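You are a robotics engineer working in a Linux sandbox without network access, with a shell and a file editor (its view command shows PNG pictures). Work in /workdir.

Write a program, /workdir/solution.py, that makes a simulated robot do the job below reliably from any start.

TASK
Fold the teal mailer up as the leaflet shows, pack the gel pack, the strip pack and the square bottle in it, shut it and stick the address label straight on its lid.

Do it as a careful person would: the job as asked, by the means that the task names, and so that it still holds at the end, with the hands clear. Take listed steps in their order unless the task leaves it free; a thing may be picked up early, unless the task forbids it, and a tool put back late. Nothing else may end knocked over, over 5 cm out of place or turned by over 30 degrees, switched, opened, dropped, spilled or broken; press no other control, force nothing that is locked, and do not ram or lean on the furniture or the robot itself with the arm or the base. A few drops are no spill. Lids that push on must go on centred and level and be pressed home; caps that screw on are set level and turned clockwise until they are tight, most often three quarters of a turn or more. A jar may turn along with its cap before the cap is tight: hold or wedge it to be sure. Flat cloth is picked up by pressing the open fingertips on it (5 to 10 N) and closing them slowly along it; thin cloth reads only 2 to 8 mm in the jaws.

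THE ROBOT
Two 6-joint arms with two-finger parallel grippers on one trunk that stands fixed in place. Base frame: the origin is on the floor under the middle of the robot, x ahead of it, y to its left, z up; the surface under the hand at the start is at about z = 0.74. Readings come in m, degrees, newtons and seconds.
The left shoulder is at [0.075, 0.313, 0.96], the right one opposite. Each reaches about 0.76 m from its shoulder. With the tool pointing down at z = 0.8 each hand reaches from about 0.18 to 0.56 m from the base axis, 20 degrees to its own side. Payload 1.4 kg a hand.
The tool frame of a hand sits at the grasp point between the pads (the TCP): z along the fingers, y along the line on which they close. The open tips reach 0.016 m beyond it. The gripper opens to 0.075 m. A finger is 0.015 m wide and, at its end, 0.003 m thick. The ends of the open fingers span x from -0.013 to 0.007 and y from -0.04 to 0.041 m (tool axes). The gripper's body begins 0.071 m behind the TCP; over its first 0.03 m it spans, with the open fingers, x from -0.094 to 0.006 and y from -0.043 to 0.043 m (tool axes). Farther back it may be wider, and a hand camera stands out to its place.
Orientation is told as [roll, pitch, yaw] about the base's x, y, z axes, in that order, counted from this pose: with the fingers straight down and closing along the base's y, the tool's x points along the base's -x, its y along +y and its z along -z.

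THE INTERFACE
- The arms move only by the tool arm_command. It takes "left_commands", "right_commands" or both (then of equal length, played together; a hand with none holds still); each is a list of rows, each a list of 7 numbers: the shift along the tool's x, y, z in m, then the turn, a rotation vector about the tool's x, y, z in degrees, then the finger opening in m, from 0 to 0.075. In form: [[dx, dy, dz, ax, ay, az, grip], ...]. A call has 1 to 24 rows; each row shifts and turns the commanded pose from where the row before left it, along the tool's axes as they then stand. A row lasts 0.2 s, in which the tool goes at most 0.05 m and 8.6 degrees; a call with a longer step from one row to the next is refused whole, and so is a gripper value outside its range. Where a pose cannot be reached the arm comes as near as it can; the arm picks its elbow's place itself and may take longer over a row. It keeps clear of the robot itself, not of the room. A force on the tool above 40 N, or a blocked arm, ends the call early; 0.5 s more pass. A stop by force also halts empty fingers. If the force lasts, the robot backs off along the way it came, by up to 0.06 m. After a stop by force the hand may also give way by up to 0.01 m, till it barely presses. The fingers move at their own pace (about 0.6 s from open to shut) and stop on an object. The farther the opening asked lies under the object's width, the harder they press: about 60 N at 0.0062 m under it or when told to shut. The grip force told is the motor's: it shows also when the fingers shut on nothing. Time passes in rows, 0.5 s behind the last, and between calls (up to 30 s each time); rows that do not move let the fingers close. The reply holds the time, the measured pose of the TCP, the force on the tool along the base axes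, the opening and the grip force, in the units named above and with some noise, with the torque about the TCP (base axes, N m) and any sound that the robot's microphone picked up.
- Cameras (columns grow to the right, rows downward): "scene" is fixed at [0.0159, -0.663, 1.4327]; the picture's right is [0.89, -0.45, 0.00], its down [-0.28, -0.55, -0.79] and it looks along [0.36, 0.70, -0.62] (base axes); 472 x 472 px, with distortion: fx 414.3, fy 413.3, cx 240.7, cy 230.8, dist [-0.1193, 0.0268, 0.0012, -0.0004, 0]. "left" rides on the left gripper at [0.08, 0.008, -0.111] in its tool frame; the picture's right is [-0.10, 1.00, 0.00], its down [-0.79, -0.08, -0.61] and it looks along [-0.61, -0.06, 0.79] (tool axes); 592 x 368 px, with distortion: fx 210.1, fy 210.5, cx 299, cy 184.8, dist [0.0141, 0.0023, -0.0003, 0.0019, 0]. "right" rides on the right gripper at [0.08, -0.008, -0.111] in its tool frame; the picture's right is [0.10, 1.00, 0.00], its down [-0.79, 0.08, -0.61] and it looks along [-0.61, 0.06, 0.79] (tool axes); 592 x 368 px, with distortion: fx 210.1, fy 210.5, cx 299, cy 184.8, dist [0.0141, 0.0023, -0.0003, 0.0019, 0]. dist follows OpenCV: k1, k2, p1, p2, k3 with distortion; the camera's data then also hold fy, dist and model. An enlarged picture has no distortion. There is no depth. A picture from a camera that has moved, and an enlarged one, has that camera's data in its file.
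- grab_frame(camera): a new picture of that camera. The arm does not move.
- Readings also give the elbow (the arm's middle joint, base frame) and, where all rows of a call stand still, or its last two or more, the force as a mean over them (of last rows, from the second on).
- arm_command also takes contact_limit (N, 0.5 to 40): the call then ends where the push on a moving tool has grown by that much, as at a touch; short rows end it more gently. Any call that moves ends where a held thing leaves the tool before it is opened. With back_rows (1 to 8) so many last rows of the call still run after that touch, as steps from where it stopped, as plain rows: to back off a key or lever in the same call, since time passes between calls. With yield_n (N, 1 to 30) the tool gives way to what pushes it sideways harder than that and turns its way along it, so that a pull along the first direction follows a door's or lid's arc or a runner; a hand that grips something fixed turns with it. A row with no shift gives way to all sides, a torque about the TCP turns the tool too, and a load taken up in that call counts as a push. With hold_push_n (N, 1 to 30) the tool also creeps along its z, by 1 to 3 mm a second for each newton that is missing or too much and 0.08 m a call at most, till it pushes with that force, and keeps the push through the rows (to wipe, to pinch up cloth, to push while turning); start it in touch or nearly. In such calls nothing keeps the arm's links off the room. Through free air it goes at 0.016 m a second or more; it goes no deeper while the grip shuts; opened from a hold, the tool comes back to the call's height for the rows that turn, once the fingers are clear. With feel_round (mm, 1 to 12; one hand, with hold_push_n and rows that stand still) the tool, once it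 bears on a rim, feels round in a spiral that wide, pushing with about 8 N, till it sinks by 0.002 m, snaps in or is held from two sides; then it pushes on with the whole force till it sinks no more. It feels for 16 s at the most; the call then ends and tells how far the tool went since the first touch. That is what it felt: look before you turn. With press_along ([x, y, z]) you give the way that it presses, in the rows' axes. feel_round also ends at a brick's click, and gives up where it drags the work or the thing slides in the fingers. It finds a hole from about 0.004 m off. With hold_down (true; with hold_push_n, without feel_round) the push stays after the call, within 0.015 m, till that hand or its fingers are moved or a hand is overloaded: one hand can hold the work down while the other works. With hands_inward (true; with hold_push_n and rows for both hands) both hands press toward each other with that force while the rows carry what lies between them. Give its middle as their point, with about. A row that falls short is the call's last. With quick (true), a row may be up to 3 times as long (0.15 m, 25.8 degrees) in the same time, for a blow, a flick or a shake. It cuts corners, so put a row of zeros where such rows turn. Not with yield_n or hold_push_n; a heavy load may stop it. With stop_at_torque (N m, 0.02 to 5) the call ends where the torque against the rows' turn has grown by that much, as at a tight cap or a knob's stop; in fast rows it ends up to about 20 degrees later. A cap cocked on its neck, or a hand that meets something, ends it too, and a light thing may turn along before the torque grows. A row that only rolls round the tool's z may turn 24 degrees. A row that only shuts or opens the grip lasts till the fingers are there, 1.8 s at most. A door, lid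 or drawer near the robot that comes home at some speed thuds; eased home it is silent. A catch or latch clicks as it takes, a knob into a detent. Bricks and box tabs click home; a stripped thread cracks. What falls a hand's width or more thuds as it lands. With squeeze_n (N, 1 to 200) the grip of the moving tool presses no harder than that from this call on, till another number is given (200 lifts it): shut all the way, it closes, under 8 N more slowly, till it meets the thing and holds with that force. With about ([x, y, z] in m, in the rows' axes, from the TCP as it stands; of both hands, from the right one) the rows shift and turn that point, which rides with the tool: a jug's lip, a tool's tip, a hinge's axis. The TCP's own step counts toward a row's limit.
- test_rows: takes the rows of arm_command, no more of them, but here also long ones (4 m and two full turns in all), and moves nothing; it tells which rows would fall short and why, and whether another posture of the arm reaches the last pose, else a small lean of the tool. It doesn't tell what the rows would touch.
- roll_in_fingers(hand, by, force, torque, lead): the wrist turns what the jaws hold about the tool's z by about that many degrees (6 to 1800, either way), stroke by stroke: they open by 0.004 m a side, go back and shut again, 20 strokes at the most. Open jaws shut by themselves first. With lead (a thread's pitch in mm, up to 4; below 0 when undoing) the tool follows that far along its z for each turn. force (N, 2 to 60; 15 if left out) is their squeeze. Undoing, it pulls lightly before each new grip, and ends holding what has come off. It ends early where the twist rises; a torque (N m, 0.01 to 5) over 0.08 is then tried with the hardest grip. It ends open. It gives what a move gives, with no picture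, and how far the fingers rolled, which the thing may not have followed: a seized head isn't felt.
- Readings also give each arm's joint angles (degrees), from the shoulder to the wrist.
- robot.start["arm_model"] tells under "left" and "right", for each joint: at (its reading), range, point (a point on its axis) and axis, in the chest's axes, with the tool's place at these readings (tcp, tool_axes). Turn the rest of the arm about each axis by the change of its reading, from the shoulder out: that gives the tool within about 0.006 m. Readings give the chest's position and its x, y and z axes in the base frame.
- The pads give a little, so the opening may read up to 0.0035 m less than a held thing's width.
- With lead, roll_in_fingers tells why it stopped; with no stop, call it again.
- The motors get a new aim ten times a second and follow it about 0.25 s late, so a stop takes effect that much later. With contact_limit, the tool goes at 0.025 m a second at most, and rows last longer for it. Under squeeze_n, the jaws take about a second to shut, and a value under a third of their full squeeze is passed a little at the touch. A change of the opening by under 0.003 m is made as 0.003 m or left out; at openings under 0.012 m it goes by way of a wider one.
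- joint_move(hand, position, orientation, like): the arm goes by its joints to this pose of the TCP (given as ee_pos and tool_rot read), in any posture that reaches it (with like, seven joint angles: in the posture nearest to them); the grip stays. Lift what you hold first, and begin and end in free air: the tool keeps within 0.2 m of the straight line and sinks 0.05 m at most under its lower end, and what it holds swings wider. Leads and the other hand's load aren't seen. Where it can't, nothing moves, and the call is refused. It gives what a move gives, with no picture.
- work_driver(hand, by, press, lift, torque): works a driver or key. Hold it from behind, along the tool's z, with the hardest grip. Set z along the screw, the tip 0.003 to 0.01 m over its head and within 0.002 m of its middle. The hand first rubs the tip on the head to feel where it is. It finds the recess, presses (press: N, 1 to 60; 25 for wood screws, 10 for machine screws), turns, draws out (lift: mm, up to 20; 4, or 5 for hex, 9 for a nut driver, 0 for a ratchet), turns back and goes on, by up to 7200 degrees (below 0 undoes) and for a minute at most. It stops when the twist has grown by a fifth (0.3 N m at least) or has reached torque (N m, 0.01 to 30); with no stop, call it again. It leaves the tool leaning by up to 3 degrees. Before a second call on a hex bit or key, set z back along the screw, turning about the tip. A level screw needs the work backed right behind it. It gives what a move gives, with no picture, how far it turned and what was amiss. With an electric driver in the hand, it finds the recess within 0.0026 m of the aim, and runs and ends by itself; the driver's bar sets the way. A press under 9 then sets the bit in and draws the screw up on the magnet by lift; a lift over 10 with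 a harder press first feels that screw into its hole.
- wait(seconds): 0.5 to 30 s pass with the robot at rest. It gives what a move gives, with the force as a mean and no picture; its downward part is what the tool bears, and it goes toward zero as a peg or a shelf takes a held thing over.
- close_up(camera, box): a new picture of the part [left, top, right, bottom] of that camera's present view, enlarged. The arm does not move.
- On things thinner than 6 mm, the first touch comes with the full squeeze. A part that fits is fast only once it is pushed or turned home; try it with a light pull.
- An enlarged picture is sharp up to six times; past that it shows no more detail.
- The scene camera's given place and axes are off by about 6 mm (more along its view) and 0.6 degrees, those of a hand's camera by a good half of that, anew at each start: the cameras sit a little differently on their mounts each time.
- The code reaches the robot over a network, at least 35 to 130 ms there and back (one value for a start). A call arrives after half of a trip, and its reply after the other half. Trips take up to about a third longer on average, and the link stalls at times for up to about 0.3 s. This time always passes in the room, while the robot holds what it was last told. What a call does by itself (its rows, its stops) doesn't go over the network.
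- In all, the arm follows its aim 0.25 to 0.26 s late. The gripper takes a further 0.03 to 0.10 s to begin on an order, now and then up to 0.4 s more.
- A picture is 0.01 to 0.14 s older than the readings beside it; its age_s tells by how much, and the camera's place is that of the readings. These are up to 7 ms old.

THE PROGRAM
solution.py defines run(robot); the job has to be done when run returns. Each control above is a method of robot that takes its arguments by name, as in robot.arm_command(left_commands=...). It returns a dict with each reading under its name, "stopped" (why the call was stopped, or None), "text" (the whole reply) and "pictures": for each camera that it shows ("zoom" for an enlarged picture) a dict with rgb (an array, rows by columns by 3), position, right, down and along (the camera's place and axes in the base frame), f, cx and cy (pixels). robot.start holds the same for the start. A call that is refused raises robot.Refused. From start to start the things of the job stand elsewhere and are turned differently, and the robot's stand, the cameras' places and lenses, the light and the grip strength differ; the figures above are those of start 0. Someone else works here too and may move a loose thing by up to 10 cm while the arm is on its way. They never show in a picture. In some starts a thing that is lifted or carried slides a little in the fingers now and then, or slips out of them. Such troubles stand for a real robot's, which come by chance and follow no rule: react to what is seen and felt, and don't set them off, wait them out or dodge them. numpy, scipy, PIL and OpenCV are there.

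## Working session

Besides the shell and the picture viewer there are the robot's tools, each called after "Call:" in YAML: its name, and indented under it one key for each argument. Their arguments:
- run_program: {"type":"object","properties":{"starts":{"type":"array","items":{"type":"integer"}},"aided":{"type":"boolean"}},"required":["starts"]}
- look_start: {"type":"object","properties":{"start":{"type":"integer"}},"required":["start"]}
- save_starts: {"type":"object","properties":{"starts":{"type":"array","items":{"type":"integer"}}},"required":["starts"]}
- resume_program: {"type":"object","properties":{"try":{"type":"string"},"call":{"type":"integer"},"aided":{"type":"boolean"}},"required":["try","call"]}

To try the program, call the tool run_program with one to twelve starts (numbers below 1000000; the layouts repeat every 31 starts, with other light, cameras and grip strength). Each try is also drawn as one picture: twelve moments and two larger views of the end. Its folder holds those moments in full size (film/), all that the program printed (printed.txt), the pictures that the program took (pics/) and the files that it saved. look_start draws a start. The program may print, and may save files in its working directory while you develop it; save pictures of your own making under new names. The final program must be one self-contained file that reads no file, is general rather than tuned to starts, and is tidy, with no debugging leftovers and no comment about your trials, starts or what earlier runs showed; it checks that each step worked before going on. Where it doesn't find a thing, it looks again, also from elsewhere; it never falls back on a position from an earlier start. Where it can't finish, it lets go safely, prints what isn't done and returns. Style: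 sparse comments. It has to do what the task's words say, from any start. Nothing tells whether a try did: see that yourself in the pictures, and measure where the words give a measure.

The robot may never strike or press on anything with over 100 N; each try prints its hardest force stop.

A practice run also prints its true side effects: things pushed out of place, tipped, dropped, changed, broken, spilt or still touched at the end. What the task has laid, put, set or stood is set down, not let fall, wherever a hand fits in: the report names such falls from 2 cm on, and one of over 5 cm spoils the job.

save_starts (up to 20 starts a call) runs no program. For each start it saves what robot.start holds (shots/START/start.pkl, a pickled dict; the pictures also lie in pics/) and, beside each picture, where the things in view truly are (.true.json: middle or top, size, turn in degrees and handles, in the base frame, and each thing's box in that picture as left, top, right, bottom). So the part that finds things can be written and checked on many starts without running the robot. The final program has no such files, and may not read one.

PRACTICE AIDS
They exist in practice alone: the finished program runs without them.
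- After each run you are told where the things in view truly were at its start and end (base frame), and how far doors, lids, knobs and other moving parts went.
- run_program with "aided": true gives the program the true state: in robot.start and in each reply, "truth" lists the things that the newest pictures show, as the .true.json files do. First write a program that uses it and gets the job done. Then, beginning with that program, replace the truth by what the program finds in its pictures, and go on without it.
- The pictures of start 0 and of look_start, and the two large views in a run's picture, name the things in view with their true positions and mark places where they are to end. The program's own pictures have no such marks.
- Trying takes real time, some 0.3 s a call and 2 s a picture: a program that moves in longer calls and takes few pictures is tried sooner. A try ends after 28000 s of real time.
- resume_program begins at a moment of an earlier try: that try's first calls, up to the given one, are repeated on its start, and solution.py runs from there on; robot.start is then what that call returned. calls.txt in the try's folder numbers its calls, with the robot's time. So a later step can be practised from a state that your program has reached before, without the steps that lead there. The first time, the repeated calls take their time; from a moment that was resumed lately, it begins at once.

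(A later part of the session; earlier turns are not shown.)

```bash
cd /workdir && cat src/d_sight.py
```

```text
# ---------------------------------------------------------------- seeing

CELL = 4.0
TABLE_COLOUR = vec(190, 176, 150)
GRID = np.dstack(np.meshgrid(np.arange(-150, 1100, CELL), np.arange(-750, 750, CELL), TABLE, indexing='ij'))


def stencil(outlines, yaw):
    size = int(np.linalg.norm(np.vstack(outlines)[:, :2], axis=1).max() / CELL) + 2
    out = np.zeros((2 * size + 1, 2 * size + 1), 'f4')
    for outline in outlines:
        corners = (outline @ turn(Z * yaw).T)[:, 1::-1] / CELL + size
        cv2.fillConvexPoly(out, cv2.convexHull(np.round(corners).astype('i4')), 1)
    return out


def mean_under(layer, mask):
    return cv2.filter2D(layer.astype('f4'), -1, mask / mask.sum(), borderType=cv2.BORDER_CONSTANT)


def best_place(scores, step):
    """The best score and its place, where scores(yaw) rates each cell of the grid."""
    score, (j, i), yaw = max((*cv2.minMaxLoc(scores(yaw))[1::2], yaw) for yaw in range(0, 360, step))
    return score, flat(*GRID[i, j, :2], yaw)


def given_pose(picture):
    u, _, v = np.linalg.svd(np.array([picture['right'], picture['down'], picture['along']]).T)
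    return pose(np.array(picture['position']) * 1000, u @ v)


def sample(image, uv):
    uv = np.clip(uv, -50, 5000).astype('f4')
    grid = uv if uv.ndim == 3 else uv[None]
    out = cv2.remap(image, grid[..., 0], grid[..., 1], cv2.INTER_LINEAR, borderMode=cv2.BORDER_REPLICATE)
    return out if uv.ndim == 3 else out[0]


class Shot:
    def __init__(self, camera, picture, body, gain=1):
        self.camera, self.picture = camera, picture
        self.rgb = np.asarray(picture['rgb'], 'f4')
        r, g, b = cv2.split(self.rgb * np.float32(gain))
        self.teal = g - r - np.maximum(0, b - g)
        self.light = (r + g + b) / 3
        self.card = (cv2.blur(self.teal, (3, 3)) > 0.2 * cv2.blur(g, (3, 3)) + 3).astype('f4')
        self.vote = self.card - ((r > 1.1 * b) & (self.light > 80))
        self.given = given_pose(picture)
        self.hands = {arm.name: (arm.read, arm.width) for arm in (body.left, body.right)}
        self.T = self.given

    def project(self, points, T=None):
        c = self.picture
        d = apply(inv(self.T if T is None else T), points)
        z = np.maximum(d[..., 2], 1)
        x, y = d[..., 0] / z, d[..., 1] / z
        k1, k2, p1, p2, _ = c.get('dist', [0] * 5)
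        r2 = np.minimum(x * x + y * y, 3.5)
        g = 1 + k1 * r2 + k2 * r2 * r2
        return np.stack([c['f'] * (x * g + 2 * p1 * x * y + p2 * (r2 + 2 * np.minimum(x * x, 4))) + c['cx'],
                         c.get('fy', c['f']) * (y * g + p1 * (r2 + 2 * np.minimum(y * y, 4)) + 2 * p2 * x * y)
                         + c['cy']], -1)

    def rays(self, uv):
        c = self.picture
        K = np.array([[c['f'], 0, c['cx']], [0, c.get('fy', c['f']), c['cy']], [0, 0, 1]])
        xy = cv2.undistortPoints(np.asarray(uv, float).reshape(-1, 1, 2), K, np.array(c.get('dist', [0.0] * 5)))[:, 0]
        return np.c_[xy, np.ones(len(xy))] @ self.T[:3, :3].T

    def on_level(self, uv, z):
        d = self.rays(uv)
        return self.T[:3, 3] + d * ((z - self.T[2, 3]) / d[:, 2:])

    def table_colours(self):
        """The colours of bright pixels that look at the middle of the table."""
        height, width = self.light.shape
        uv = np.mgrid[4:width:8, 4:height:8].reshape(2, -1).T
        (x, y, _), colours = self.on_level(uv, TABLE).T, cv2.blur(self.rgb, (3, 3))[uv[:, 1], uv[:, 0]] + 6
        return colours[(self.rays(uv)[:, 2] < 0) & (abs(x - 500) < 150) & (abs(y) < 550) & (colours[:, 1] > 80)]

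    def balance(self):
        """The gains that take the camera's cast off the commonest colour that is not teal, the table's."""
        colours = self.table_colours()
        hues = np.log(colours / colours[:, 1:2])[colours[:, 1] < 1.4 * colours[:, 0]]
        if len(hues) < 30:
            return np.ones(3)
        alike = abs(hues[:, None] - hues).max(2) < 0.035
        return TABLE_COLOUR / TABLE_COLOUR[1] / np.exp(hues[alike[alike.sum(1).argmax()]].mean(0))

    def covered(self, placed):
        mask = np.zeros(self.teal.shape, 'u1')
        for name, T in zip(NAMES, placed):
            corners = apply(T, PANELS[name][3])
            if apply(inv(self.T), corners)[:, 2].min() > 20:
                cv2.fillConvexPoly(mask, np.round(self.project(corners)).astype('i4'), 1)
        return mask

    def overlap(self, place, folds):
        """How well the mailer, placed and folded like this, would cover the teal in the picture and not the table."""
        mask = self.covered([place @ T for T in frames(folds).values()])
        return (self.vote * mask).sum() / max(self.card.sum(), 0.05 * mask.size)

    def within(self, uv, border=4):
        h, w = self.teal.shape
        return (uv[..., 0] > border) & (uv[..., 0] < w - border) & (uv[..., 1] > border) & (uv[..., 1] < h - border)


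def through_card(eye, points, placed, own):
    """Which points are hidden from the eye by another panel."""
    hidden = np.zeros(len(points), bool)
    for k, name in enumerate(NAMES):
        back = inv(placed[k])
        e, p = apply(back, eye), apply(back, points)
        t = (HALF - e[2]) / (p[:, 2] - e[2] + 1e-9)
        hit = e[:2] + t[:, None] * (p - e)[:, :2]
        corners = PANELS[name][3][:, :2]
        along = unit(np.roll(corners, -1, 0) - corners)
        normal = np.c_[along[:, 1], -along[:, 0]]
        inside = (hit @ normal.T - (corners * normal).sum(1)).max(1) < 2
        hidden |= inside & (t > 0) & (t < 1) & (own != k)
    return hidden


class Sight:
    """Keeps one estimate of the joint offsets, the camera mounts, the mailer's place and its folds."""
    BIAS = {'left': slice(0, 6), 'right': slice(6, 12)}
    MOUNT = {'left': slice(12, 18), 'right': slice(18, 24), 'scene': slice(24, 30)}
    PLACE, FOLDS, SIZE = slice(30, 36), slice(36, 52), 52
    PLAY = vec(0.17, 0.1, 0.15, 0.2, 0.12, 0.25)

    def __init__(self, robot, body):
        self.robot, self.body = robot, body
        self.x = np.zeros(self.SIZE)
        spread = [1, 1, 1, 2, 2, 2.5] * 2 + [3, 3, 3, 0.4, 0.4, 0.4] * 2 + [7, 7, 12, 0.7, 0.7, 0.7] + [0.01] * 22
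        self.P = np.diag(np.square(spread))
        self.mount = {name: inv(getattr(body, name).read) @ given_pose(robot.start['pictures'][name]) for name in SIDE}
        self.gains = {name: Shot(name, robot.start['pictures'][name], body).balance() for name in self.MOUNT}

    def place_of(self, x):
        px, py, yaw, lift, *tilt = x[self.PLACE]
        return flat(px, py, yaw, TABLE + lift) @ pose(R=turn((*tilt, 0)))

    @property
    def place(self):
        return self.place_of(self.x)

    @property
    def folds(self):
        return dict(zip(CREASES, self.x[self.FOLDS]))

    def reset(self, i, value, spread):
        self.P[i, :] = self.P[:, i] = 0
        self.x[i], self.P[i, i] = value, spread ** 2

    def expect(self, name, angle, spread):
        self.reset(self.FOLDS.start + CREASES.index(name), angle, spread)

    def expect_place(self, T, spread):
        for k, (value, scale) in enumerate(((T[0, 3], 1), (T[1, 3], 1), (bearing(T[:, 0]), 0.5))):
            self.reset(self.PLACE.start + k, value, spread * scale)

    def camera_of(self, shot, x, play=0):
        m = x[self.MOUNT[shot.camera]]
        fix = pose(m[:3], turn(m[3:]))
        if shot.camera == 'scene':
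            return shot.given @ fix
        hand = getattr(self.body, shot.camera).to_true(shot.hands[shot.camera][0], x[self.BIAS[shot.camera]] + play)
        return hand @ self.mount[shot.camera] @ fix

    def shoot(self, camera, box=None):
        if box is None:
            picture = self.body.hear(self.robot.grab_frame(camera=camera))['pictures'][camera]
        else:
            picture = self.body.hear(self.robot.close_up(camera=camera, box=[int(v) for v in box]))['pictures']['zoom']
        shot = Shot(camera, picture, self.body, self.gains[camera])
        shot.T = self.camera_of(shot, self.x)
        return shot

    def zoom(self, camera, points, margin=8):
        """An enlarged picture around these points."""
        whole = Shot(camera, self.robot.start['pictures'][camera], self.body)
        uv = whole.project(points, self.camera_of(whole, self.x))
        size = np.array(whole.teal.shape[::-1])
        low, high = np.clip(uv.min(0) - margin, 0, size), np.clip(uv.max(0) + margin, 0, size)
        span = size * max(((high - low) / size).max(), 0.17)
        if span[0] > 0.85 * size[0]:
            return self.shoot(camera)
        corner = np.clip((low + high - span) / 2, 0, size - span)
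        return self.shoot(camera, [*corner, *(corner + span)])

    def hand_mask(self, shot, grow=5):
        mask = np.zeros(shot.teal.shape, 'u1')
        for name, (read, width) in shot.hands.items():
            T = getattr(self.body, name).to_true(read)
            for k, part in enumerate(CASING + fingers(width)):
                points = apply(T, part)
                if (name != shot.camera or k not in (1, 2, 3)) and apply(inv(shot.T), points)[:, 2].min() > 5:
                    cv2.fillConvexPoly(mask, cv2.convexHull(np.clip(shot.project(points), -3e3, 3e3).astype('i4')), 1)
        return cv2.dilate(mask, np.ones((grow, grow), 'u1')).astype('f4')

    def keep(self, x, P):
        self.x, self.P = x[:self.SIZE].copy(), P[:self.SIZE, :self.SIZE].copy()
        for name in SIDE:
            getattr(self.body, name).bias = self.x[self.BIAS[name]].copy()

    def see_fingertips(self, arm):
        """Finds how the camera sits on its mount from the tips of the open fingers."""
        tips = np.array([(4.5, s * (arm.width / 2 + 1), 0) for s in (1, -1)])
        shot = self.zoom(arm.name, apply(arm.at, tips), 30)
        level = np.percentile(shot.rgb[..., 1], 70)
        dark = cv2.morphologyEx((cv2.blur(shot.rgb[..., 1], (3, 3)) < 0.6 * level).astype('u1'), cv2.MORPH_OPEN,
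                                np.ones((5, 5), 'u1'))
        _, blobs = cv2.connectedComponents(dark)
        seen = []
        for tip in tips:
            end, root = shot.project(apply(arm.at, [tip, tip + (-4, np.sign(tip[1]) * 3, -28)]))
            u, v = np.clip(root, 0, np.array(dark.shape[::-1]) - 1).astype(int)
            pixels = np.argwhere(blobs == blobs[v, u])[:, ::-1]
            reach = pixels @ unit(end - root)
            seen.append(pixels[reach > reach.max() - 3].mean(0) + 2 * unit(end - root))
            if not dark[v, u] or np.linalg.norm(seen[-1] - end) > 0.085 * shot.picture['f']:
                return False

        def miss(x):
            return (shot.project(apply(arm.to_true(arm.read, x[self.BIAS[arm.name]]), tips),
                                 self.camera_of(shot, x)) - seen).ravel() / 1.5

        J = np.array([(miss(self.x + d) - miss(self.x)) * 100 for d in np.eye(self.SIZE) / 100]).T
        S = np.linalg.inv(J @ self.P @ J.T + np.eye(4))
        if miss(self.x) @ S @ miss(self.x) > 25:
            return False
        gain = self.P @ J.T @ S
        self.keep(self.x - gain @ miss(self.x), self.P - gain @ J @ self.P)
        return True

    def find_blank(self, shots):
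        """Searches the whole table for the flat blank; returns the share of it that was seen."""
        votes = [sample(shot.vote, uv) * shot.within(uv) for shot in shots for uv in [shot.project(GRID)]]
        votes = sum(votes) / np.maximum(sum(map(abs, votes)), 1)
        outlines = [panel[3] for panel in PANELS.values()]
        score, place = best_place(lambda yaw: mean_under(votes, stencil(outlines, yaw)), 3)
        self.expect_place(place, 20)
        return score

    def panels_of(self, x):
        place = self.place_of(x)
        return np.array([place @ T for T in frames(dict(zip(CREASES, x[self.FOLDS]))).values()])

    def match_edges(self, shot, placed, reach):
        """Pairs visible points of the cut edges with edges in the picture."""
        eye = shot.T[:3, 3]
        T = placed[EDGE_PANEL]
        world = np.einsum('nij,nj->ni', T[:, :3, :3], EDGE_AT) + T[:, :3, 3]
        face = np.sign(((eye - world) * T[:, :3, 2]).sum(1))[:, None] * HALF
        local, world = EDGE_AT + face * Z, world + face * T[:, :3, 2]
        out = np.einsum('nij,nj->ni', T[:, :3, :3], EDGE_OUT)
        uv = shot.project(world)
        along = shot.project(world + np.cross(T[:, :3, 2], out)) - uv
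        n = unit(np.c_[along[:, 1], -along[:, 0]])
        n *= np.sign(((shot.project(world + out) - uv) * n).sum(1))[:, None]
        ok = shot.within(uv) & ~through_card(eye, world, placed, EDGE_PANEL) & (sample(shot.masked, uv) < 0.5)
        slots = (abs(EDGE_AT[:, :2]) < (95, 50)).all(1) & (self.folds['back'] < 30)
        ok &= (sample(shot.covered(placed), uv + 4 * n) == 0) | slots
        steps = np.arange(-reach, reach + 0.1, 0.5)
        line, d = uv[:, None] + n[:, None] * steps[:, None], n[:, None]
        drop = sample(shot.teal, line - d) - sample(shot.teal, line + d)
        fair = (sample(shot.card, line - 2.5 * d) > 0.5) & (sample(shot.card, line + 2.5 * d) < 0.5) \
            & (sample(shot.masked, line + 2 * d) < 0.5) & shot.within(line)
        k = (drop * fair * (1 - 0.4 * abs(steps) / reach)).argmax(1)
        peak = (drop * fair)[np.arange(len(k)), k]
        w = np.maximum(drop - peak[:, None] / 2, 0) * (abs(steps - steps[k][:, None]) < 2)
        found = uv + n * ((w * steps).sum(1) / (w.sum(1) + 1e-9))[:, None]
        shown = ok.sum()
        ok &= peak > 8
        return EDGE_PANEL[ok], local[ok], found[ok], n[ok], shown

    def fit(self, shots, reaches=(10, 7, 5, 3, 3)):
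        """Fits the estimate to the pictures; returns the share of the visible outline that agrees."""
        size = self.SIZE + 6 * len(shots)
        x = prior = np.r_[self.x, np.zeros(size - self.SIZE)]
        weight = np.diag(np.r_[np.zeros(self.SIZE), np.tile(self.PLAY, len(shots)) ** -2.0])
        weight[:self.SIZE, :self.SIZE] = np.linalg.inv(self.P)

        def cameras(x):
            return [self.camera_of(shot, x, play) for shot, play in zip(shots, x[self.SIZE:].reshape(-1, 6))]

        def misses(eyes, placed):
            out = []
            for shot, eye, (k, local, found, n, _) in zip(shots, eyes, pairs):
                world = np.einsum('nij,nj->ni', placed[k, :3, :3], local) + placed[k, :3, 3]
                out.append(((shot.project(world, eye) - found) * n).sum(1))
            return np.concatenate(out)

        for shot, eye in zip(shots, cameras(x)):
            shot.T = eye
            shot.masked = self.hand_mask(shot)
        for reach in reaches:
            eyes, placed = cameras(x), self.panels_of(x)
            for shot, eye in zip(shots, eyes):
                shot.T = eye
            pairs = [self.match_edges(shot, placed, reach) for shot in shots]
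            r = misses(eyes, placed)
            J = np.array([(misses(eyes, self.panels_of(x + d)) if self.PLACE.start <= i < self.SIZE else
                           misses(cameras(x + d), placed)) - r for i, d in enumerate(np.eye(size) / 100)]).T * 100
            step = np.zeros(size)
            for scale in (reach, reach / 2, reach / 4, reach / 5):
                w = 1 / (1 + ((r + J @ step) / scale) ** 2) / (0.6 * reach) ** 2
                H = weight + J.T @ (J * w[:, None])
                step = -np.linalg.solve(H, weight @ (x - prior) + J.T @ (w * r))
            x = x + step
        for shot, eye in zip(shots, cameras(x)):
            shot.T = eye
        share = (abs(r + J @ step) < 1.5).sum() / max(40, sum(pair[4] for pair in pairs))
        if share > 0.4:
            self.keep(x, np.linalg.inv(H))
        return share
```

```bash
cd /workdir && cat src/d_things.py && cat src/e_job.py
```

```text
# ---------------------------------------------------------------- seeing the other things

GEL, STRIPS, BOTTLE, LABEL = 'gel pack', 'strip pack', 'square bottle', 'address label'
SIZES = {GEL: vec(90, 48, 17), STRIPS: vec(85, 36, 17), BOTTLE: vec(85, 30, 30), LABEL: vec(92, 92, 0)}
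FEEDER_TOP = 75.0
FEEDER = block((-60, 60), (-22, 96), (-FEEDER_TOP, 0))
# What fills a thing's outline, and a colour that covers at least this share of a part of it.
LOOKS = {GEL: ('thing', 'blue', block((-45, 45), (-24, 24), (0,)), 0.35),
         STRIPS: ('thing', 'yellow', block((-42, 42), (-18, 18), (0,)), 0.12),
         BOTTLE: ('thing', 'blue', block((26, 42), (-10, 10), (0,)), 0.5),
         LABEL: ('white', 'dark', block((-50, 50), (54, 90), (0,)), 0.8)}
CAP = np.array([(x, 12.5 * cos(a), 15 + 12.5 * sin(a)) for x in (29, 42.5) for a in range(0, 360, 45)])


def corners_of(name, margin=0):
    x, y, z = SIZES[name]
    return block((-x / 2 - margin, x / 2 + margin), (-y / 2 - margin, y / 2 + margin), (0, z))


def shape_of(name):
    """The corners of a thing's top and of all of it."""
    if name != BOTTLE:
        return corners_of(name)[1::2], corners_of(name)
    return np.vstack([block((-41, 18), (-13, 13), (30,)), CAP]), np.vstack([block((-42.5, 20), (-15, 15), (0, 30)), CAP])


def morph(mask, operation, size):
    return cv2.morphologyEx(mask.astype('u1'), operation, cv2.getStructuringElement(cv2.MORPH_ELLIPSE, (size, size))) > 0


def climb(score, count, steps=(4, 2, 1, 0.4)):
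    """Offsets that raise the score as far as ever smaller steps can."""
    x = np.zeros(count)
    best = score(x)
    for step in steps:
        for _ in range(12):
            value, tried = max(((score(x + d), x + d) for d in np.vstack([np.eye(count), -np.eye(count)]) * step),
                               key=lambda pair: pair[0])
            if value <= best:
                break
            best, x = value, tried
    return x


class Finder:
    """Finds things by their colours, which are judged against the table's."""

    def __init__(self, sight):
        self.sight, self.tints, self.free = sight, {}, np.ones(GRID.shape[:2], bool)

    def sort_pixels(self, shot):
        shot.T = self.sight.camera_of(shot, self.sight.x)
        shot.masked = self.sight.hand_mask(shot, 9)
        rgb, colours, gain = cv2.blur(shot.rgb, (3, 3)) + 6, shot.table_colours(), self.sight.gains[shot.camera]
        r, g, b = (colours * gain).T
        bare = (r > 1.1 * b) & (b > 0.55 * r)
        if bare.sum() > 150 or shot.camera not in self.tints and bare.any():
            self.tints[shot.camera] = np.median(colours[bare], 0)
        r, g, b = cv2.split(np.log(rgb / self.tints.get(shot.camera, TABLE_COLOUR / gain)).astype('f4'))
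        glaring = (rgb[..., 2] > 240) & (b > 0.1)
        table = (abs(b - r) < 0.11) & (abs(b - g) < 0.11) & (g > -0.8) & ~glaring
        teal = (g - r > 0.45) & (b - g < 0.38)
        shot.kinds = {'table': morph(table, cv2.MORPH_OPEN, 5),
                      'thing': morph(morph(~(table | teal), cv2.MORPH_CLOSE, 3), cv2.MORPH_OPEN, 5),
                      'blue': (b - g > 0.38) & (b - r > 0.55), 'yellow': g - b > 0.2, 'dark': (g < -0.7) & ~teal,
                      'white': morph(morph(((b - r > 0.11) | glaring) & (g - r < 0.3) & (g > -0.3), cv2.MORPH_OPEN, 3),
                                     cv2.MORPH_CLOSE, 9)}
        shot.kinds.update({'not card': ~teal, 'not card or blue': ~teal & (b - r < 0.4)})

    def from_above(self, shots, height, *kinds):
        """For each kind of pixel, how much of it the pictures show at the cells of a level."""
        sums, total = np.zeros((len(kinds), *GRID.shape[:2]), 'f4'), 1e-12
        for shot in shots:
            uv, ray = shot.project(GRID + Z * height), shot.T[:3, 3] - GRID - Z * height
            weight = shot.within(uv) * (1 - sample(shot.masked, uv)) * ray[..., 2] ** 2 / (ray ** 2).sum(2) ** 2
            sums += [weight * sample(shot.kinds[kind].astype('f4'), uv) for kind in kinds]
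            total = total + weight
        return sums / total

    def search(self, name, shots, allowed, known):
        """How well the thing shows at its best place among the allowed cells, and that place."""
        filling, colour, part, share = LOOKS[name]
        low = FEEDER_TOP if name == LABEL else 0
        filled, coloured = self.from_above(shots, low + 0.7 * SIZES[name][2], filling, colour)
        if name != LABEL:
            filled *= self.free
        for other, place in known.items():
            if other != name:
                near = (abs(apply(inv(place), GRID)[..., :2]) < SIZES[other][:2] / 2 + 2).all(2)
                filled[near] = coloured[near] = 0

        def scores(yaw):
            inner, outer = ([corners_of(name, margin)] for margin in (6, 14))
            rim = stencil(outer, yaw)
            hole = stencil(inner, yaw)
            rim -= np.pad(hole, (len(rim) - len(hole)) // 2)
            return (allowed * mean_under(filled, stencil([corners_of(name, -3)], yaw)) * (1 - mean_under(filled, rim))
                    * np.minimum(1, mean_under(coloured, stencil([part], yaw)) / share))

        score, place = best_place(scores, 10)
        return score, shifted(place, Z * low)

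    def cover(self, shots, values, points):
        """The sum of the values within the outline of these points, over all pictures."""
        total = 0
        for shot, value in zip(shots, values):
            mask, uv = np.zeros(value.shape, 'u1'), np.clip(shot.project(points), -2000, 2000)
            cv2.fillConvexPoly(mask, cv2.convexHull((uv * 16).astype('i4')), 1, shift=4)
            total += cv2.mean(value, mask)[0] * cv2.countNonZero(mask)
        return total

    def over_free_table(self, shot):
        """1 where a pixel has the free part of the table behind it, 0 where it may show other people's things."""
        height, width = shot.light.shape
        uv = np.dstack(np.meshgrid(np.arange(1.5, width, 4), np.arange(1.5, height, 4)))
        cells = (shot.on_level(uv, TABLE) - GRID[0, 0])[:, 1::-1].reshape(uv.shape) / CELL
        return cv2.resize(sample(self.free.astype('f4'), cells), (width, height))

    def refine(self, name, shots, place, free=(0, 1, 5), kind=None):
        """Moves the thing's outlines onto its pixels, by these of its shifts and turns."""
        values = [(2 * shot.kinds[kind or LOOKS[name][0]] - 1) * (1 - shot.masked) for shot in shots]
        on_table = name != LABEL and not kind
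        if on_table:
            values = [np.minimum(value, self.over_free_table(shot)) for shot, value in zip(shots, values)]
        parts = [(values, points) for points in shape_of(name)]
        if on_table and name == BOTTLE:
            parts.append(([2 * shot.kinds['blue'] * (1 - shot.masked) for shot in shots], CAP))

        def moved(offsets):
            x = np.zeros(6)
            x[list(free)] = offsets
            return place @ pose(x[:3], turn(x[3:]))

        def score(offsets):
            return sum(self.cover(shots, values, apply(moved(offsets), points)) for values, points in parts)

        place = moved(climb(score, len(free)))
        if name == LABEL:
            values = [(2 * (shot.kinds['dark'] | shot.kinds['white']) - 1) * (1 - shot.masked) for shot in shots]
            turned = [place @ flat(0, 0, 90 * k, 0) for k in range(4)]
            return max(turned, key=lambda T: self.cover(shots, values, apply(T, FEEDER)))
        return place

    def bare_table(self, shots):
        return morph(np.any([self.from_above([shot], 0, 'table')[0] > 0.9 for shot in shots], 0), cv2.MORPH_OPEN, 5)

    def free_table(self, bare):
        """The x of the table's near edge, and points along the other borders of its free part."""
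        starts = GRID[(bare & (GRID[..., 0] > 160)).argmax(0), 0, 0]
        edge = np.median(starts[abs(abs(GRID[0, :, 1]) - 400) < 130])
        card = apply(self.sight.place, np.vstack(list(POINTS.values())))
        covered = np.zeros(bare.shape, bool)
        covered[tuple(((card - GRID[0, 0])[:, :2] / CELL).astype(int).T)] = True
        _, parts = cv2.connectedComponents(morph(bare | covered, cv2.MORPH_CLOSE, 21).astype('u1'))
        free = parts == np.bincount(parts[covered]).argmax()
        self.free = morph(free, cv2.MORPH_DILATE, 5)
        return edge, GRID[morph(free, cv2.MORPH_DILATE, 3) & ~free & (GRID[..., 0] > edge + 30)][::3]

    def clutter(self, covered, known):
        """Points round what covers these cells apart from the known points; it no longer counts as free table."""
        apart = cKDTree(known[:, :2]).query(GRID[..., :2], distance_upper_bound=30)[0] > 25
        covered = morph(covered & apart, cv2.MORPH_OPEN, 7)
        self.free &= ~covered
        rim = GRID[covered & ~morph(covered, cv2.MORPH_ERODE, 3)][::2]
        return np.vstack([NOTHING] + [rim + Z * height for height in (0, 20, 40)])


# ---------------------------------------------------------------- planning moves

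ASIDES = 0, 110, -110


def hand(p, yaw, lean=0.0, toward=None):
    """Fingertips at p, the sloping side of the fingers toward yaw, the tips leaning toward a bearing."""
    toward = yaw if toward is None else toward
    return pose(p, turn(vec(sin(toward), -cos(toward), 0) * lean) @ turn(Z * yaw) @ DOWN)


def sided(s, T):
    """A hand's pose in the mailer's frame, mirrored where s is -1."""
    return np.diag([s, 1, 1, 1]) @ T @ np.diag([1, s, 1, 1])


def backed(T, d):
    return T @ pose((0, 0, -d))


def in_reach(arm, T, room=6):
    """The pose, drawn toward the shoulder or else turned as far as the arm needs."""
    inward = unit((vec(60, 300 * arm.side, 0) - T[:3, 3]) * (1, 1, 0))
    for d in range(0, 200, 8):
        if arm.room(shifted(T, inward * d)) > room:
            return shifted(T, inward * d)
    for _ in range(4):
        T = pose(T[:3, 3], forward(arm.side, np.clip(inverse(arm.side, T)[0], LOW + 2, HIGH - 2)))
    return T


def joint_line(arm, A, B):
    a, b = inverse(arm.side, A)[0], inverse(arm.side, B)[0]
    n = int(max(np.linalg.norm(A[:3, 3] - B[:3, 3]) / 28, abs(a - b).max() / 12)) + 1
    swept = [forward(arm.side, a + t * (b - a)) for t in np.arange(1, n) / n]
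    straight = [pose(p, T) for p, T in zip(np.linspace(A[:3, 3], B[:3, 3], n + 1)[1:], swept)]
    return (straight if all(arm.room(T) > 1 for T in straight) else swept) + [B]


class Mover:
    # The room wanted: to joint limits, the table, the trunk, things from casing and fingers, and the other arm.
    ROOM = vec(6, 12, 20, 12, 5, 20)
    edge = 0.0

    def __init__(self, robot):
        self.robot = robot
        self.body = Body(robot)
        self.left, self.right = self.body.left, self.body.right
        self.sight = Sight(robot, self.body)
        self.finder = Finder(self.sight)
        self.places, self.things, self.cards = {}, {}, {}

    def other(self, arm):
        return self.left if arm is self.right else self.right

    def go(self, arm, *path, **options):
        return self.body.move({arm: list(path)}, **options)

    def rest_pose(self, arm):
        return hand((300, 290 * arm.side, 940), -45 * arm.side, 25)

    def way(self, v, s=1):
        return self.sight.place[:3, :3] @ (vec(*v) * (s, 1, 1))

    def card(self, changes):
        """Points on each panel after these changes to the folds and the place."""
        folds = {**self.sight.folds, **changes}
        place = folds.pop('place', self.sight.place)
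        key = tuple(folds.values())
        if key not in self.cards:
            if len(self.cards) > 300:
                self.cards.clear()
            self.cards[key] = {name: apply(T, POINTS[name]) for name, T in frames(folds).items()}
        return {name: apply(place, points) for name, points in self.cards[key].items()}

    def obstacles(self, changes):
        return {name: p[p[:, 2] > TABLE + 8] for name, p in {**self.card(changes), **self.things}.items()}

    def crowding(self, changes):
        """How far the mailer would fall short of room to the things, the trunk and the table's edge."""
        card = np.vstack(list(self.card(changes).values()))[::3]
        gaps = [cKDTree(points).query(card, distance_upper_bound=60)[0].min() for points in self.things.values()]
        gaps += [card[:, 0].min() - 150, apply(changes['place'], block((-70, 70), (-54, 54), (0,)))[:, 0].min() - self.edge + 15]
        return np.maximum(0, 1 - np.array(gaps) / 25)

    def postures(self, arm, aim=None):
        """Where the arm is and, if it pushes, where it is commanded to be."""
        aim = aim or Aim(arm.goal, arm.grip, arm.push)
        poses = [aim.T] + ([bent(arm.side, aim.T, aim.push)] if np.linalg.norm(aim.push) > 3 else [])
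        return [Posture(arm.side, T, aim.grip) for T in poses]

    def room(self, scenes):
        """The room of each hand in each scene (arm -> aim); an arm that is left out stays where it is."""
        present, found = {arm: self.postures(arm) for arm in (self.left, self.right)}, []
        for scene in scenes:
            placed = {**present, **{arm: self.postures(arm, aim) for arm, aim in scene.items()}}
            apart = min(a.gap(b) for a in placed[self.left] for b in placed[self.right])
            parts = self.obstacles({k: v for aim in scene.values() for k, v in aim.folds.items()})
            for arm, aim in scene.items():
                me = placed[arm][0]
                firm, soft = (np.vstack([NOTHING] + [p for name, p in parts.items() if (name in aim.touch) == touched])
                              for touched in (False, True))
                casing, finger = hand_gaps(aim.T, aim.grip, NOTHING if aim.holds_on else firm)
                casing = min(casing, hand_gaps(aim.T, aim.grip, NOTHING if aim.holds_on else soft)[0])
                found.append((min(arm.room(p.T) for p in placed[arm]), me.table_gap(),
                              min(p.trunk_gap() for p in placed[arm]),
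                              min(casing, me.link_gap(firm), me.link_gap(soft)), finger, apart))
        return np.array(found)

    def wants(self, scenes):
        """How far the scenes fall short of the room wanted."""
        flips = 0
        for arm in (self.left, self.right):
            joints = [inverse(arm.side, scene[arm].T)[0][5] for scene in scenes if arm in scene]
            flips += (abs(np.diff(joints)) > 170).sum()
        moved = [self.crowding(aim.folds) for scene in scenes for aim in scene.values() if 'place' in aim.folds]
        return np.r_[np.ravel(moved), np.maximum(0, 1 - self.room(scenes) / self.ROOM).ravel(), 10.0 * flips]

    def plan(self, make, usual, spread, choices=((),), brush=12, strict=True):
        """Values near the usual ones, after one of the choices, for which the scenes from make have room."""
        def cost(choice, values):
            return np.square(self.wants(make(*choice, *values))).sum()

        found = []
        for choice in sorted(choices, key=lambda choice: cost(choice, usual)):
            values = search(lambda values: self.wants(make(*choice, *values)), usual, spread)
            found.append((cost(choice, values), (*choice, *values)))
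            if found[-1][0] < 0.3:
                break
        best = min(found)[1]
        least = self.room(make(*best)).min(0)
        log('plan', make.__name__, np.round(best), least.round(), min(found)[0], why(self, make(*best)))
        if strict and (least < (0, -2, -5, -brush, -brush, -8)).any():
            raise NoRoom('the hands have no room')
        return best

    def plan_scenes(self, make, *ranges):
        return make(*self.plan(make, *ranges))

    def route(self, arm, T, grip):
        """A clear way from where the hand is to T."""
        A, best = arm.goal, (np.inf, None)
        for rise, out in [(0, 0)] + [(r, o) for o in (0, 70, 150) for r in (30, 70, 120, 180, 240)]:
            tops = [pose((*E[:2, 3], max(E[2, 3], min(A[2, 3], T[2, 3]) + rise)), E) for E in (A, T)]
            tops = [shifted(E, (-out / 3, out * arm.side, 0)) for E in tops] if rise else []
            stops = [A, *tops, T]
            aims = [Aim(E, grip) for P, Q in zip(stops, stops[1:]) for E in joint_line(arm, P, Q)]
            cost = (rise + out) / 500 + 3 * np.square(self.wants([{arm: aim} for aim in aims])[:-7]).sum()
            if cost < best[0]:
                best = cost, aims
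            if best[0] < 0.3 + rise / 500:
                break
        if best[0] > 2:
            log('route', arm.name, best[0], self.room([{arm: aim} for aim in best[1]]).min(0).round(), len(best[1]), why(self, [{arm: aim} for aim in best[1]]))
        return best[1]

    def travel(self, arm, aim, *then, **options):
        if arm.strayed:
            self.body.jump(arm, arm.at)
        return self.go(arm, *self.route(arm, aim.T, aim.grip), *then, **options)

    def park(self, arm):
        self.travel(arm, Aim(self.rest_pose(arm), arm.grip), speed=200)

    def overview(self, arms, aside=0):
        """Pictures of the table from above, ending in the rest pose."""
        shots = []
        for x, z, lean in ((300, 1010, 0), (470, 1000, 18), (None, None, None)):
            self.body.move({arm: [Aim(hand((x, (300 + aside) * arm.side, z), 0, lean) if x else self.rest_pose(arm), 0)]
                            for arm in arms}, speed=200, rest=1)
            shots += [self.sight.shoot(arm.name) for arm in arms]
        return shots

    def note_thing(self, name, place):
        self.places[name] = place
        if name == LABEL:
            self.things[name] = solid(place @ pose((0, 25, -FEEDER_TOP / 2)), (120, 143, FEEDER_TOP), 15)
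        else:
            self.things[name] = solid(place @ pose(Z * SIZES[name][2] / 2), SIZES[name])

    def find(self, name, shots, near=None):
        """Looks for a thing in the pictures: on its side of the table, or at a place and then round about it."""
        x, y, _ = np.moveaxis(GRID, 2, 0)
        table = (x > self.edge) & (x < 820) & (abs(y) < 600)
        if near is None:
            areas = [((y < -100) if name == LABEL else (y > -50), 0.45)]
        else:
            areas = [(np.hypot(x - near[0, 3], y - near[1, 3]) < reach, least) for reach, least in ((22, 0.7), (150, 0.45))]
        for area, least in areas:
            score, place = self.finder.search(name, shots, table & area, self.places)
            if score > least:
                fitted = self.finder.refine(name, shots, place)
                if np.linalg.norm((fitted - place)[:3, 3]) < 22:
                    self.note_thing(name, fitted)
                    log('find', name, score, off(name, fitted))
                    return True
        log('missed', name, score)
        return False

    def seek(self, name):
        """Looks for a thing all over its side of the table, from one place after another."""
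        arm = self.right if name == LABEL else self.left
        self.park(arm)
        for aside in ASIDES:
            shots = self.overview([arm], aside)
            for shot in shots:
                self.finder.sort_pixels(shot)
            keep_shots(self, 'lost', shots)
            if self.find(name, shots):
                return
        raise Failure(f'the {name} is not to be seen')

    def find_blank(self):
        """Finds the flat mailer; returns the pictures taken for it."""
        for aside in ASIDES:
            shots = self.overview((self.left, self.right), aside) + [self.sight.shoot('scene')]
            if self.sight.find_blank(shots[-3:] if aside == 0 else shots) > 0.3:
                shares = [self.sight.fit([shot], (24, 18, 12, 8, 5, 3, 3)) for shot in shots[::-1][:3]]
                log('fit', np.array(shares) * 100)
                if max(shares) > 0.4:
                    return shots
        raise Failure('the mailer is not to be seen')

    def survey(self):
        shots = self.find_blank()
        for arm in (self.left, self.right):
            self.calibrate(arm)
        for shot in shots:
            self.finder.sort_pixels(shot)
        keep_shots(self, 'survey', shots)
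        self.map_table(shots)

    def map_table(self, shots):
        bare, (x, y, _) = self.finder.bare_table(shots), np.moveaxis(GRID, 2, 0)
        self.edge, border = self.finder.free_table(bare)
        far = border[(border[:, 0] > self.edge + 300) & (abs(border[:, 1]) < 450)]
        self.things.update(border=border, leaflet=np.vstack([far + (0.3 * z, 0, z) for z in range(15, 200, 25)]))
        log('edge', self.edge, len(far))
        for name in SIZES:
            if not self.find(name, [shot for shot in shots if shot.camera == ('right' if name == LABEL else 'left')]):
                self.seek(name)
        known = np.vstack([*self.card({}).values(), *(self.things[name] for name in SIZES)])
        self.things['clutter'] = self.finder.clutter(~bare & (x > self.edge + 20) & (x < 750) & (y > 300), known)

    def calibrate(self, arm):
        centre, s, tips = apply(self.sight.place, (0, 40, 0)), arm.side, False
        ahead = bearing(centre - (60, 300 * s, 0))
        for back, height, yaw, lean, toward in ((60, 110, 0, 25, 0), (30, 70, -60, 25, -40), (10, 60, 0, 15, 0),
                                                (50, 70, 70, 25, 50)):
            p = centre + (-back * cos(ahead), -back * sin(ahead), height)
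            self.go(arm, Aim(in_reach(arm, hand(p, ahead + s * yaw, lean, ahead + s * toward)), 0 if tips else 75), rest=1)
            tips = tips or self.sight.see_fingertips(arm)
            self.sight.fit([self.sight.shoot(arm.name)], (14, 10, 6, 4, 3))
        self.go(arm, Aim(self.rest_pose(arm), 0))
```

```bash
cd /workdir && cat src/a_geom.py src/b_arm.py src/c_room.py
```

```text
"""Folds the teal mailer, packs it, shuts it and labels it. Lengths in mm, angles in degrees."""
import itertools
import re
from contextlib import suppress

import cv2
import numpy as np
from scipy.optimize import least_squares
from scipy.spatial import ConvexHull, cKDTree
from scipy.spatial.transform import Rotation

X, Y, Z = np.eye(3)
DOWN = np.diag([-1.0, 1.0, -1.0])
TABLE = 740.0
SIGNS = {count: list(itertools.product((1, -1), repeat=count)) for count in (1, 2, 3)}


class Failure(Exception):
    pass


class NoRoom(Failure):
    pass


# ---------------------------------------------------------------- geometry

def vec(*a):
    return np.array(a, float)


def unit(v):
    v = np.asarray(v, float)
    return v / np.maximum(np.linalg.norm(v, axis=-1, keepdims=True), 1e-12)


def sin(a):
    return np.sin(np.radians(a))


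def cos(a):
    return np.cos(np.radians(a))


def bearing(v):
    return float(np.degrees(np.arctan2(v[1], v[0])))


def wrap(a, period=360.0):
    return (a + period / 2) % period - period / 2


def turn(rotvec):
    return cv2.Rodrigues(np.radians(np.asarray(rotvec, float)))[0]


def rotvec(R):
    return Rotation.from_matrix(R[:3, :3]).as_rotvec(degrees=True)


def pose(p=(0, 0, 0), R=None):
    T = np.eye(4)
    T[:3, 3] = p
    if R is not None:
        T[:3, :3] = R[:3, :3]
    return T


def inv(T):
    return pose(-T[:3, :3].T @ T[:3, 3], T[:3, :3].T)


def apply(T, points):
    return np.asarray(points, float) @ T[:3, :3].T + T[:3, 3]


def about(point, rv):
    R = turn(rv)
    return pose(point - R @ point, R)


def flat(x, y, yaw, z=TABLE):
    return pose((x, y, z), turn(Z * yaw))


def shifted(T, d):
    return pose(T[:3, 3] + d, T)


def blend(A, B, t):
    return pose(A[:3, 3] + t * (B[:3, 3] - A[:3, 3]), A[:3, :3] @ turn(t * rotvec(inv(A) @ B)))


# ---------------------------------------------------------------- arms

WRIST = vec(-44.0, 0, -166.3)
TIP = vec(0, 0, 16.0)
UPPER, FORE, FORE_RISE, DROP = 264.0, np.hypot(245, 60), bearing((245, 60)), 74.0
LOW = vec(-140, -88, 20, -88, -88, -118)
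HIGH = vec(140, 118, 175, 88, 88, 118)
STIFFNESS = vec(80, 80, 80, 10, 11, 10) * np.radians(1000)
FRICTION = vec(0.24, 0.54, 0.45, 0.31, 0.37, 0.33)
SIDE = {'left': 1, 'right': -1}


def forward(side, q):
    """Pose of the fingertips for joint angles q."""
    pitch, rise = q[1] + q[2] + q[3] - 180, 90 + FORE_RISE - q[1] - q[2]
    r = 20 + UPPER * sin(q[1]) + FORE * cos(rise) - DROP * sin(pitch)
    z = 960 + UPPER * cos(q[1]) + FORE * sin(rise) - DROP * cos(pitch)
    R = turn(Z * q[0]) @ turn(Y * pitch) @ turn(X * q[4]) @ turn(Z * q[5]) @ DOWN
    return pose(vec(60 + r * cos(q[0]), 300 * side + r * sin(q[0]), z) + R @ (TIP - WRIST), R)


def inverse(side, T):
    """Joint angles for a fingertip pose, and the room left to the nearest limit."""
    w = apply(T, WRIST - TIP) - (60, 300 * side, 960)
    swing = bearing(w)
    R = turn(-Z * swing) @ T[:3, :3] @ DOWN
    pitch = bearing((R[2, 2], R[0, 2]))
    lean = -np.degrees(np.arcsin(np.clip(R[1, 2], -1, 1)))
    r, z = np.hypot(w[0], w[1]) - 20 + DROP * sin(pitch), w[2] + DROP * cos(pitch)
    d = np.hypot(r, z)
    up = bearing((r, z)) + np.degrees(np.arccos(min(1, (UPPER ** 2 + d * d - FORE ** 2) / (2 * UPPER * d))))
    rise = bearing((r - UPPER * cos(up), z - UPPER * sin(up)))
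    q = vec(swing, 90 - up, FORE_RISE + up - rise, pitch + 90 - FORE_RISE + rise, lean, bearing((R[1, 1], R[1, 0])))
    return q, min((q - LOW).min(), (HIGH - q).min()) + min(0, UPPER + FORE - d)


def levers(side, q):
    """The torque on each joint for a unit push of the fingertips along x, y and z."""
    return np.array([forward(side, q + d)[:3, 3] - forward(side, q)[:3, 3] for d in np.eye(6) / 100]) * np.degrees(100)


def axes(side, q):
    return np.array([rotvec(forward(side, q + d) @ inv(forward(side, q))) for d in np.eye(6) / 100]) * 100


def bent(side, T, push):
    """The pose to command so that the fingertips push like this at T."""
    q = inverse(side, T)[0]
    return forward(side, q + levers(side, q) @ push / STIFFNESS)


class Aim:
    """A waypoint: the fingertips' pose, opening and push, the folds that have changed by then, and what may be touched."""

    def __init__(self, T, grip=None, push=(0, 0, 0), folds=None, touch=(), twist=(0, 0, 0)):
        self.T, self.grip, self.folds, self.touch, self.holds_on = T, grip, folds or {}, touch, False
        self.push, self.twist = np.array(push, float), np.array(twist, float)


class Arm:
    """One arm. Its poses are those of the point between the fingertips."""

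    def __init__(self, name, reading):
        self.name, self.side = name, SIDE[name]
        self.bias, self.slack, self.strayed = np.zeros(6), np.zeros(6), False
        self.note(reading)
        self.grip = min(75.0, self.width)
        self.restart(self.read)

    def note(self, reading):
        R = Rotation.from_euler('xyz', reading[self.name + '_tool_rot'], degrees=True).as_matrix() @ DOWN
        self.read = pose(np.array(reading[self.name + '_ee_pos']) * 1000, R) @ pose(TIP)
        self.width = reading[self.name + '_grip_width'] * 1000

    def restart(self, T):
        self.sent, self.wanted, self.push, self.twist = T, T, np.zeros(3), np.zeros(3)

    def to_true(self, T, bias=None):
        q = inverse(self.side, T)[0]
        return forward(self.side, q + (self.bias if bias is None else bias)) @ inv(forward(self.side, q)) @ T

    def to_read(self, T):
        return self.to_true(T, -self.bias)

    def room(self, T):
        return inverse(self.side, self.to_read(T))[1]

    @property
    def at(self):
        return self.to_true(self.read)

    @property
    def goal(self):
        return self.to_true(self.wanted)

    @property
    def lag(self):
        return np.linalg.norm((self.wanted - self.read)[:3, 3])

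    @property
    def force(self):
        """The push of the fingertips, from how far the soft joints have given."""
        q = inverse(self.side, self.read)[0]
        given = inverse(self.side, self.sent)[0] - q
        A = levers(self.side, q) / (STIFFNESS * FRICTION)[:, None]
        return np.linalg.lstsq(A, given / FRICTION, rcond=None)[0]

    def stiffness(self, along):
        return 1 / (np.square(levers(self.side, inverse(self.side, self.read)[0]) @ along) / STIFFNESS).sum() / np.radians(1)

    def push_for(self, shift):
        """How much more push it takes to make up for this shift of the fingertips."""
        J = levers(self.side, inverse(self.side, self.read)[0])
        return np.linalg.solve(J.T @ (J / STIFFNESS[:, None]) * np.radians(1), shift)

    def commands(self, stations):
        """Poses to command so that the joints, with their give and friction, pass through these stations."""
        last, out = inverse(self.side, self.read)[0], []
        for T, grip, (push, twist) in stations:
            q, room = inverse(self.side, T)
            if room < -30 or room < -12 and np.linalg.norm((forward(self.side, np.clip(q, LOW, HIGH)) - T)[:3, 3]) > 40:
                raise Failure(f'the {self.name} arm cannot reach far enough')
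            self.slack, last = np.clip(self.slack + (q - last) / 0.25, -1, 1), q
            give = levers(self.side, q) @ push / STIFFNESS if push.any() else 0
            give = give + (axes(self.side, q) @ twist / STIFFNESS if twist.any() else 0)
            out.append((forward(self.side, np.clip(q + FRICTION * self.slack + give, LOW, HIGH)), grip))
        return out


def row(A, B, grip):
    step = pose(TIP) @ inv(A) @ B @ pose(-TIP)
    return [*map(float, step[:3, 3] / 1000), *map(float, rotvec(step)), float(np.clip(grip, 0, 75)) / 1000]


def rows_needed(A, B, speed, spin):
    step = row(A, B, 0)
    return max(np.linalg.norm(step[:3]) * 5000 / speed, np.linalg.norm(step[3:6]) * 5 / spin)


class Body:
    """Sends fingertip paths of one or both arms to the robot."""

    def __init__(self, robot):
        self.robot = robot
        self.left, self.right = Arm('left', robot.start), Arm('right', robot.start)
        self.clicks = 0

    def note(self, reply):
        for arm in (self.left, self.right):
            arm.note(reply)
            if reply['stopped']:
                arm.restart(arm.read)
                arm.strayed = True
        return self.hear(reply)

    def hear(self, reply):
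        self.clicks += str(reply.get('heard')).count('click')
        return reply

    def move(self, paths, speed=150, spin=32, rest=0, again=2, **options):
        """Plays lists of poses or aims (arm -> list) in step. Where card springs out of the fingers, it goes on."""
        stations = {arm: [(arm.wanted, arm.grip, np.array([arm.push, arm.twist]))] for arm in paths}
        count, leg_of_station, leg_of_row = max(map(len, paths.values())), [], []
        for k in range(count):
            legs, n = {}, 1
            for arm, path in paths.items():
                A, g, f = stations[arm][-1]
                aim = path[min(k, len(path) - 1)]
                aim = aim if isinstance(aim, Aim) else Aim(aim)
                B = arm.to_read(aim.T)
                n = max(n, rows_needed(A, B, speed, spin), np.linalg.norm(aim.push - f[0]) / 3)
                legs[arm] = A, B, g, g if aim.grip is None else aim.grip, f, np.array([aim.push, aim.twist])
            n = int(np.ceil(n - 1e-6))
            leg_of_station += [k] * n
            for arm, (A, B, g, h, f, e) in legs.items():
                stations[arm] += [(blend(A, B, t), g + (h - g) * t, f + (e - f) * t) for t in np.arange(1, n + 1) / n]
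        tracks = {arm: [(arm.sent, arm.grip)] + arm.commands(s[1:] + s[-1:] * rest) for arm, s in stations.items()}
        rows, due = {arm: [] for arm in paths}, {arm: [] for arm in paths}
        for i, k in enumerate(leg_of_station + [count - 1] * rest):
            n = int(max(rows_needed(t[i][0], t[i + 1][0], 240, 42) for t in tracks.values())) + 1
            leg_of_row += [k] * n
            for arm, t in tracks.items():
                steps = [blend(t[i][0], t[i + 1][0], j / n) for j in range(n + 1)]
                rows[arm] += [row(A, B, t[i + 1][1]) for A, B in zip(steps, steps[1:])]
                due[arm] += [stations[arm][:i + 2][-1][0]] * n
        for arm in paths:
            arm.sent, (arm.wanted, arm.grip, (arm.push, arm.twist)) = tracks[arm][-1][0], stations[arm][-1]
        holders = {other: [Aim(other.goal, other.grip, other.push)] for other in (self.left, self.right)
                   if other not in paths and other.push.any()}
        for i in range(0, len(leg_of_row), 24):
            part = {arm.name + '_commands': r[i:i + 24] for arm, r in rows.items()}
            reply = self.note(self.robot.arm_command(**part, **options))
            if reply['stopped']:
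                if holders:
                    self.move(holders, again=0)
                slipped = re.findall(r'row (\d+).*left the tool', reply['stopped'])
                if slipped and again:
                    done = min(i + int(slipped[0]), len(leg_of_row)) - 1
                    for arm in paths:
                        arm.grip = rows[arm][done][6] * 1000
                    remaining = {arm: path[min(leg_of_row[done], len(path) - 1):] for arm, path in paths.items()}
                    return self.move(remaining, speed, spin, rest, again - 1, **options)
                break
            for arm in paths:
                short = arm.name + ' hand out of reach' in reply['text']
                arm.strayed |= short
                if short and np.linalg.norm((due[arm][:i + 24][-1] - arm.read)[:3, 3]) > 30:
                    arm.restart(arm.read)
                    raise Failure(f'the {arm.name} hand cannot reach far enough')
        return reply

    def jump(self, arm, T):
        """A move by the joints, which also renews the commanded pose."""
        goal = arm.to_read(T)
        angles = Rotation.from_matrix(goal[:3, :3] @ DOWN).as_euler('xyz', degrees=True)
        try:
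            reply = self.robot.joint_move(hand=arm.name, position=(apply(goal, -TIP) / 1000).tolist(),
                                          orientation=angles.tolist())
        except self.robot.Refused:
            return False
        arm.restart(goal)
        arm.strayed = False
        return not self.note(reply)['stopped']


def panel_points(outline, step=6.0):
    rim = [a + t * (b - a) for a, b in zip(outline, np.roll(outline, -1, 0))
           for t in np.arange(0, 1, step / np.linalg.norm(b - a))]
    low, high = outline.min(0), outline.max(0)
    inside = [(x, y, HALF) for x in np.arange(low[0] + 4, high[0], 9) for y in np.arange(low[1] + 4, high[1], 9)
              if cv2.pointPolygonTest(outline[:, :2].astype('f4'), (x, y), False) > 0]
    return np.array(rim + inside)


POINTS = {name: panel_points(panel[3]) for name, panel in PANELS.items()}


# ---------------------------------------------------------------- room for the hands

NOTHING = np.zeros((0, 3))


def block(xs, ys, zs):
    return np.array([(x, y, z) for x in xs for y in ys for z in zs], float)


def solid(T, size, step=10.0):
    """Points that fill a cuboid."""
    return apply(T, block(*(np.linspace(-s / 2, s / 2, int(s / step) + 2) for s in size)))


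CASING = [block((-94, 6), (-48, 48), (-117, -80)), block((-76, -12), (-32, 32), (-215, -117)),
          block((66, 100), (-22, 22), (-150, -115)), block((-20, 70), (-8, 8), (-140, -120))]
FINGER_CUTS = [block((x, 6), (0, t), (z,)) for z, x, t in ((0, -6, 3), (-22, -24, 8), (-45, -48, 18), (-62, -92, 27),
                                                           (-80, -94, 28))]
FINGER = [np.vstack(pair) for pair in zip(FINGER_CUTS, FINGER_CUTS[1:])]
CASING_FACES, FINGER_FACES = ([np.unique(ConvexHull(part).equations.round(6), axis=0) for part in parts]
                              for parts in (CASING, FINGER))
CASING_POINTS = np.unique(np.vstack([(p[:, None] + p).reshape(-1, 3) / 2 for p in CASING]), axis=0)
BULK, BULK_RADII = np.array([(87, -8, -136), (-44, -6, -195), (-37, -2, -59)]), vec(31, 52, 88)


def fingers(width):
    return [(part + Y * width / 2) * (1, s, 1) for s in (1, -1) for part in FINGER]


def hand_points(T, width):
    return apply(T, np.vstack([CASING_POINTS] + fingers(width)))


def outside(faces, p):
    return min((p @ H[:, :3].T + H[:, 3]).max(1).min() for H in faces) if len(p) else 50.0


def hand_gaps(T, width, points):
    """How far the nearest of the points lies from the gripper's casing and from its fingers."""
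    p = apply(inv(T), points)
    p = p[(abs(p - (0, 0, -105)) < (130, 90, 140)).all(1)]
    near = p[(p[:, 2] > -100) & (p[:, 0] < 30)]
    return (outside(CASING_FACES, p[p[:, 2] < -50]),
            outside(FINGER_FACES, np.c_[near[:, 0], abs(near[:, 1]) - width / 2, near[:, 2]]))


def link_points(side, T):
    """Points along the middle of the wrist's motor, the wrist and the forearm."""
    q = inverse(side, T)[0]
    out, wrist = vec(cos(q[0]), sin(q[0]), 0), apply(T, WRIST - TIP)
    pitch = q[1] + q[2] + q[3] - 180
    knuckle = wrist + DROP * (out * sin(pitch) + Z * cos(pitch))
    elbow = vec(60, 300 * side, 960) + out * (20 + UPPER * sin(q[1])) + Z * UPPER * cos(q[1])
    motor = wrist + 65 * (out * cos(pitch) - Z * sin(pitch))
    return np.vstack([np.linspace(motor, wrist, 3), (wrist + knuckle) / 2, np.linspace(knuckle, elbow, 8)])


class Posture:
    """An arm as an obstacle."""

    def __init__(self, side, T, width):
        self.T, self.width, self.points, self.links = T, width, hand_points(T, width), link_points(side, T)

    def gap(self, other):
        gaps = [np.linalg.norm(self.links[:, None] - other.links, axis=2).min() - 100]
        for a, b in ((self, other), (other, self)):
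            gaps += [*hand_gaps(a.T, a.width, b.points), np.linalg.norm(a.points[:, None] - b.links, axis=2).min() - 52]
        return min(gaps)

    def link_gap(self, points):
        return np.linalg.norm(self.links[:7, None] - points[::3], axis=2).min(initial=90) - 40

    def table_gap(self):
        z = self.points[:, 2] - TABLE
        upper = apply(inv(self.T), self.points)[:, 2] < -30
        return min(z[upper].min(), self.links[:, 2].min() - TABLE - 45)

    def trunk_gap(self):
        x, y, z = apply(self.T, BULK).T
        gaps = [np.linalg.norm(np.maximum(v, 0), axis=0) + np.minimum(v.max(0), 0)
                for v in (np.array([x - 150, z - 845]), np.array([x - 100, abs(abs(y) - 300) - 40, z - 962]))]
        return (np.minimum(*gaps) - BULK_RADII).min()


def search(misses, usual, spread, tries=24):
    """The values within the spread that miss least, with a slight liking for the usual ones."""
    usual, spread = np.array(usual, float), np.array(spread, float)

    def residuals(u):
        return np.r_[misses(usual + u * spread), 0.25 * u]

    def cost(u):
        return np.square(residuals(u)).sum()

    best = np.zeros(len(usual))
    if cost(best) > 0.02:
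        best = least_squares(residuals, best, jac=lambda u: slopes(residuals, u), bounds=(-1, 1), max_nfev=10,
                             ftol=0.02).x
    if cost(best) > 1:
        guess = min(np.random.default_rng(0).uniform(-0.8, 0.8, (tries, len(usual))), key=cost)
        best = min(best, least_squares(residuals, guess, jac=lambda u: slopes(residuals, u), bounds=(-1, 1),
                                       max_nfev=10, ftol=0.02).x, key=cost)
    return usual + best * spread


def slopes(function, x, step=0.03):
    here = function(x)
    return np.array([function(x + d) - here for d in np.eye(len(x)) * step]).T / step
```

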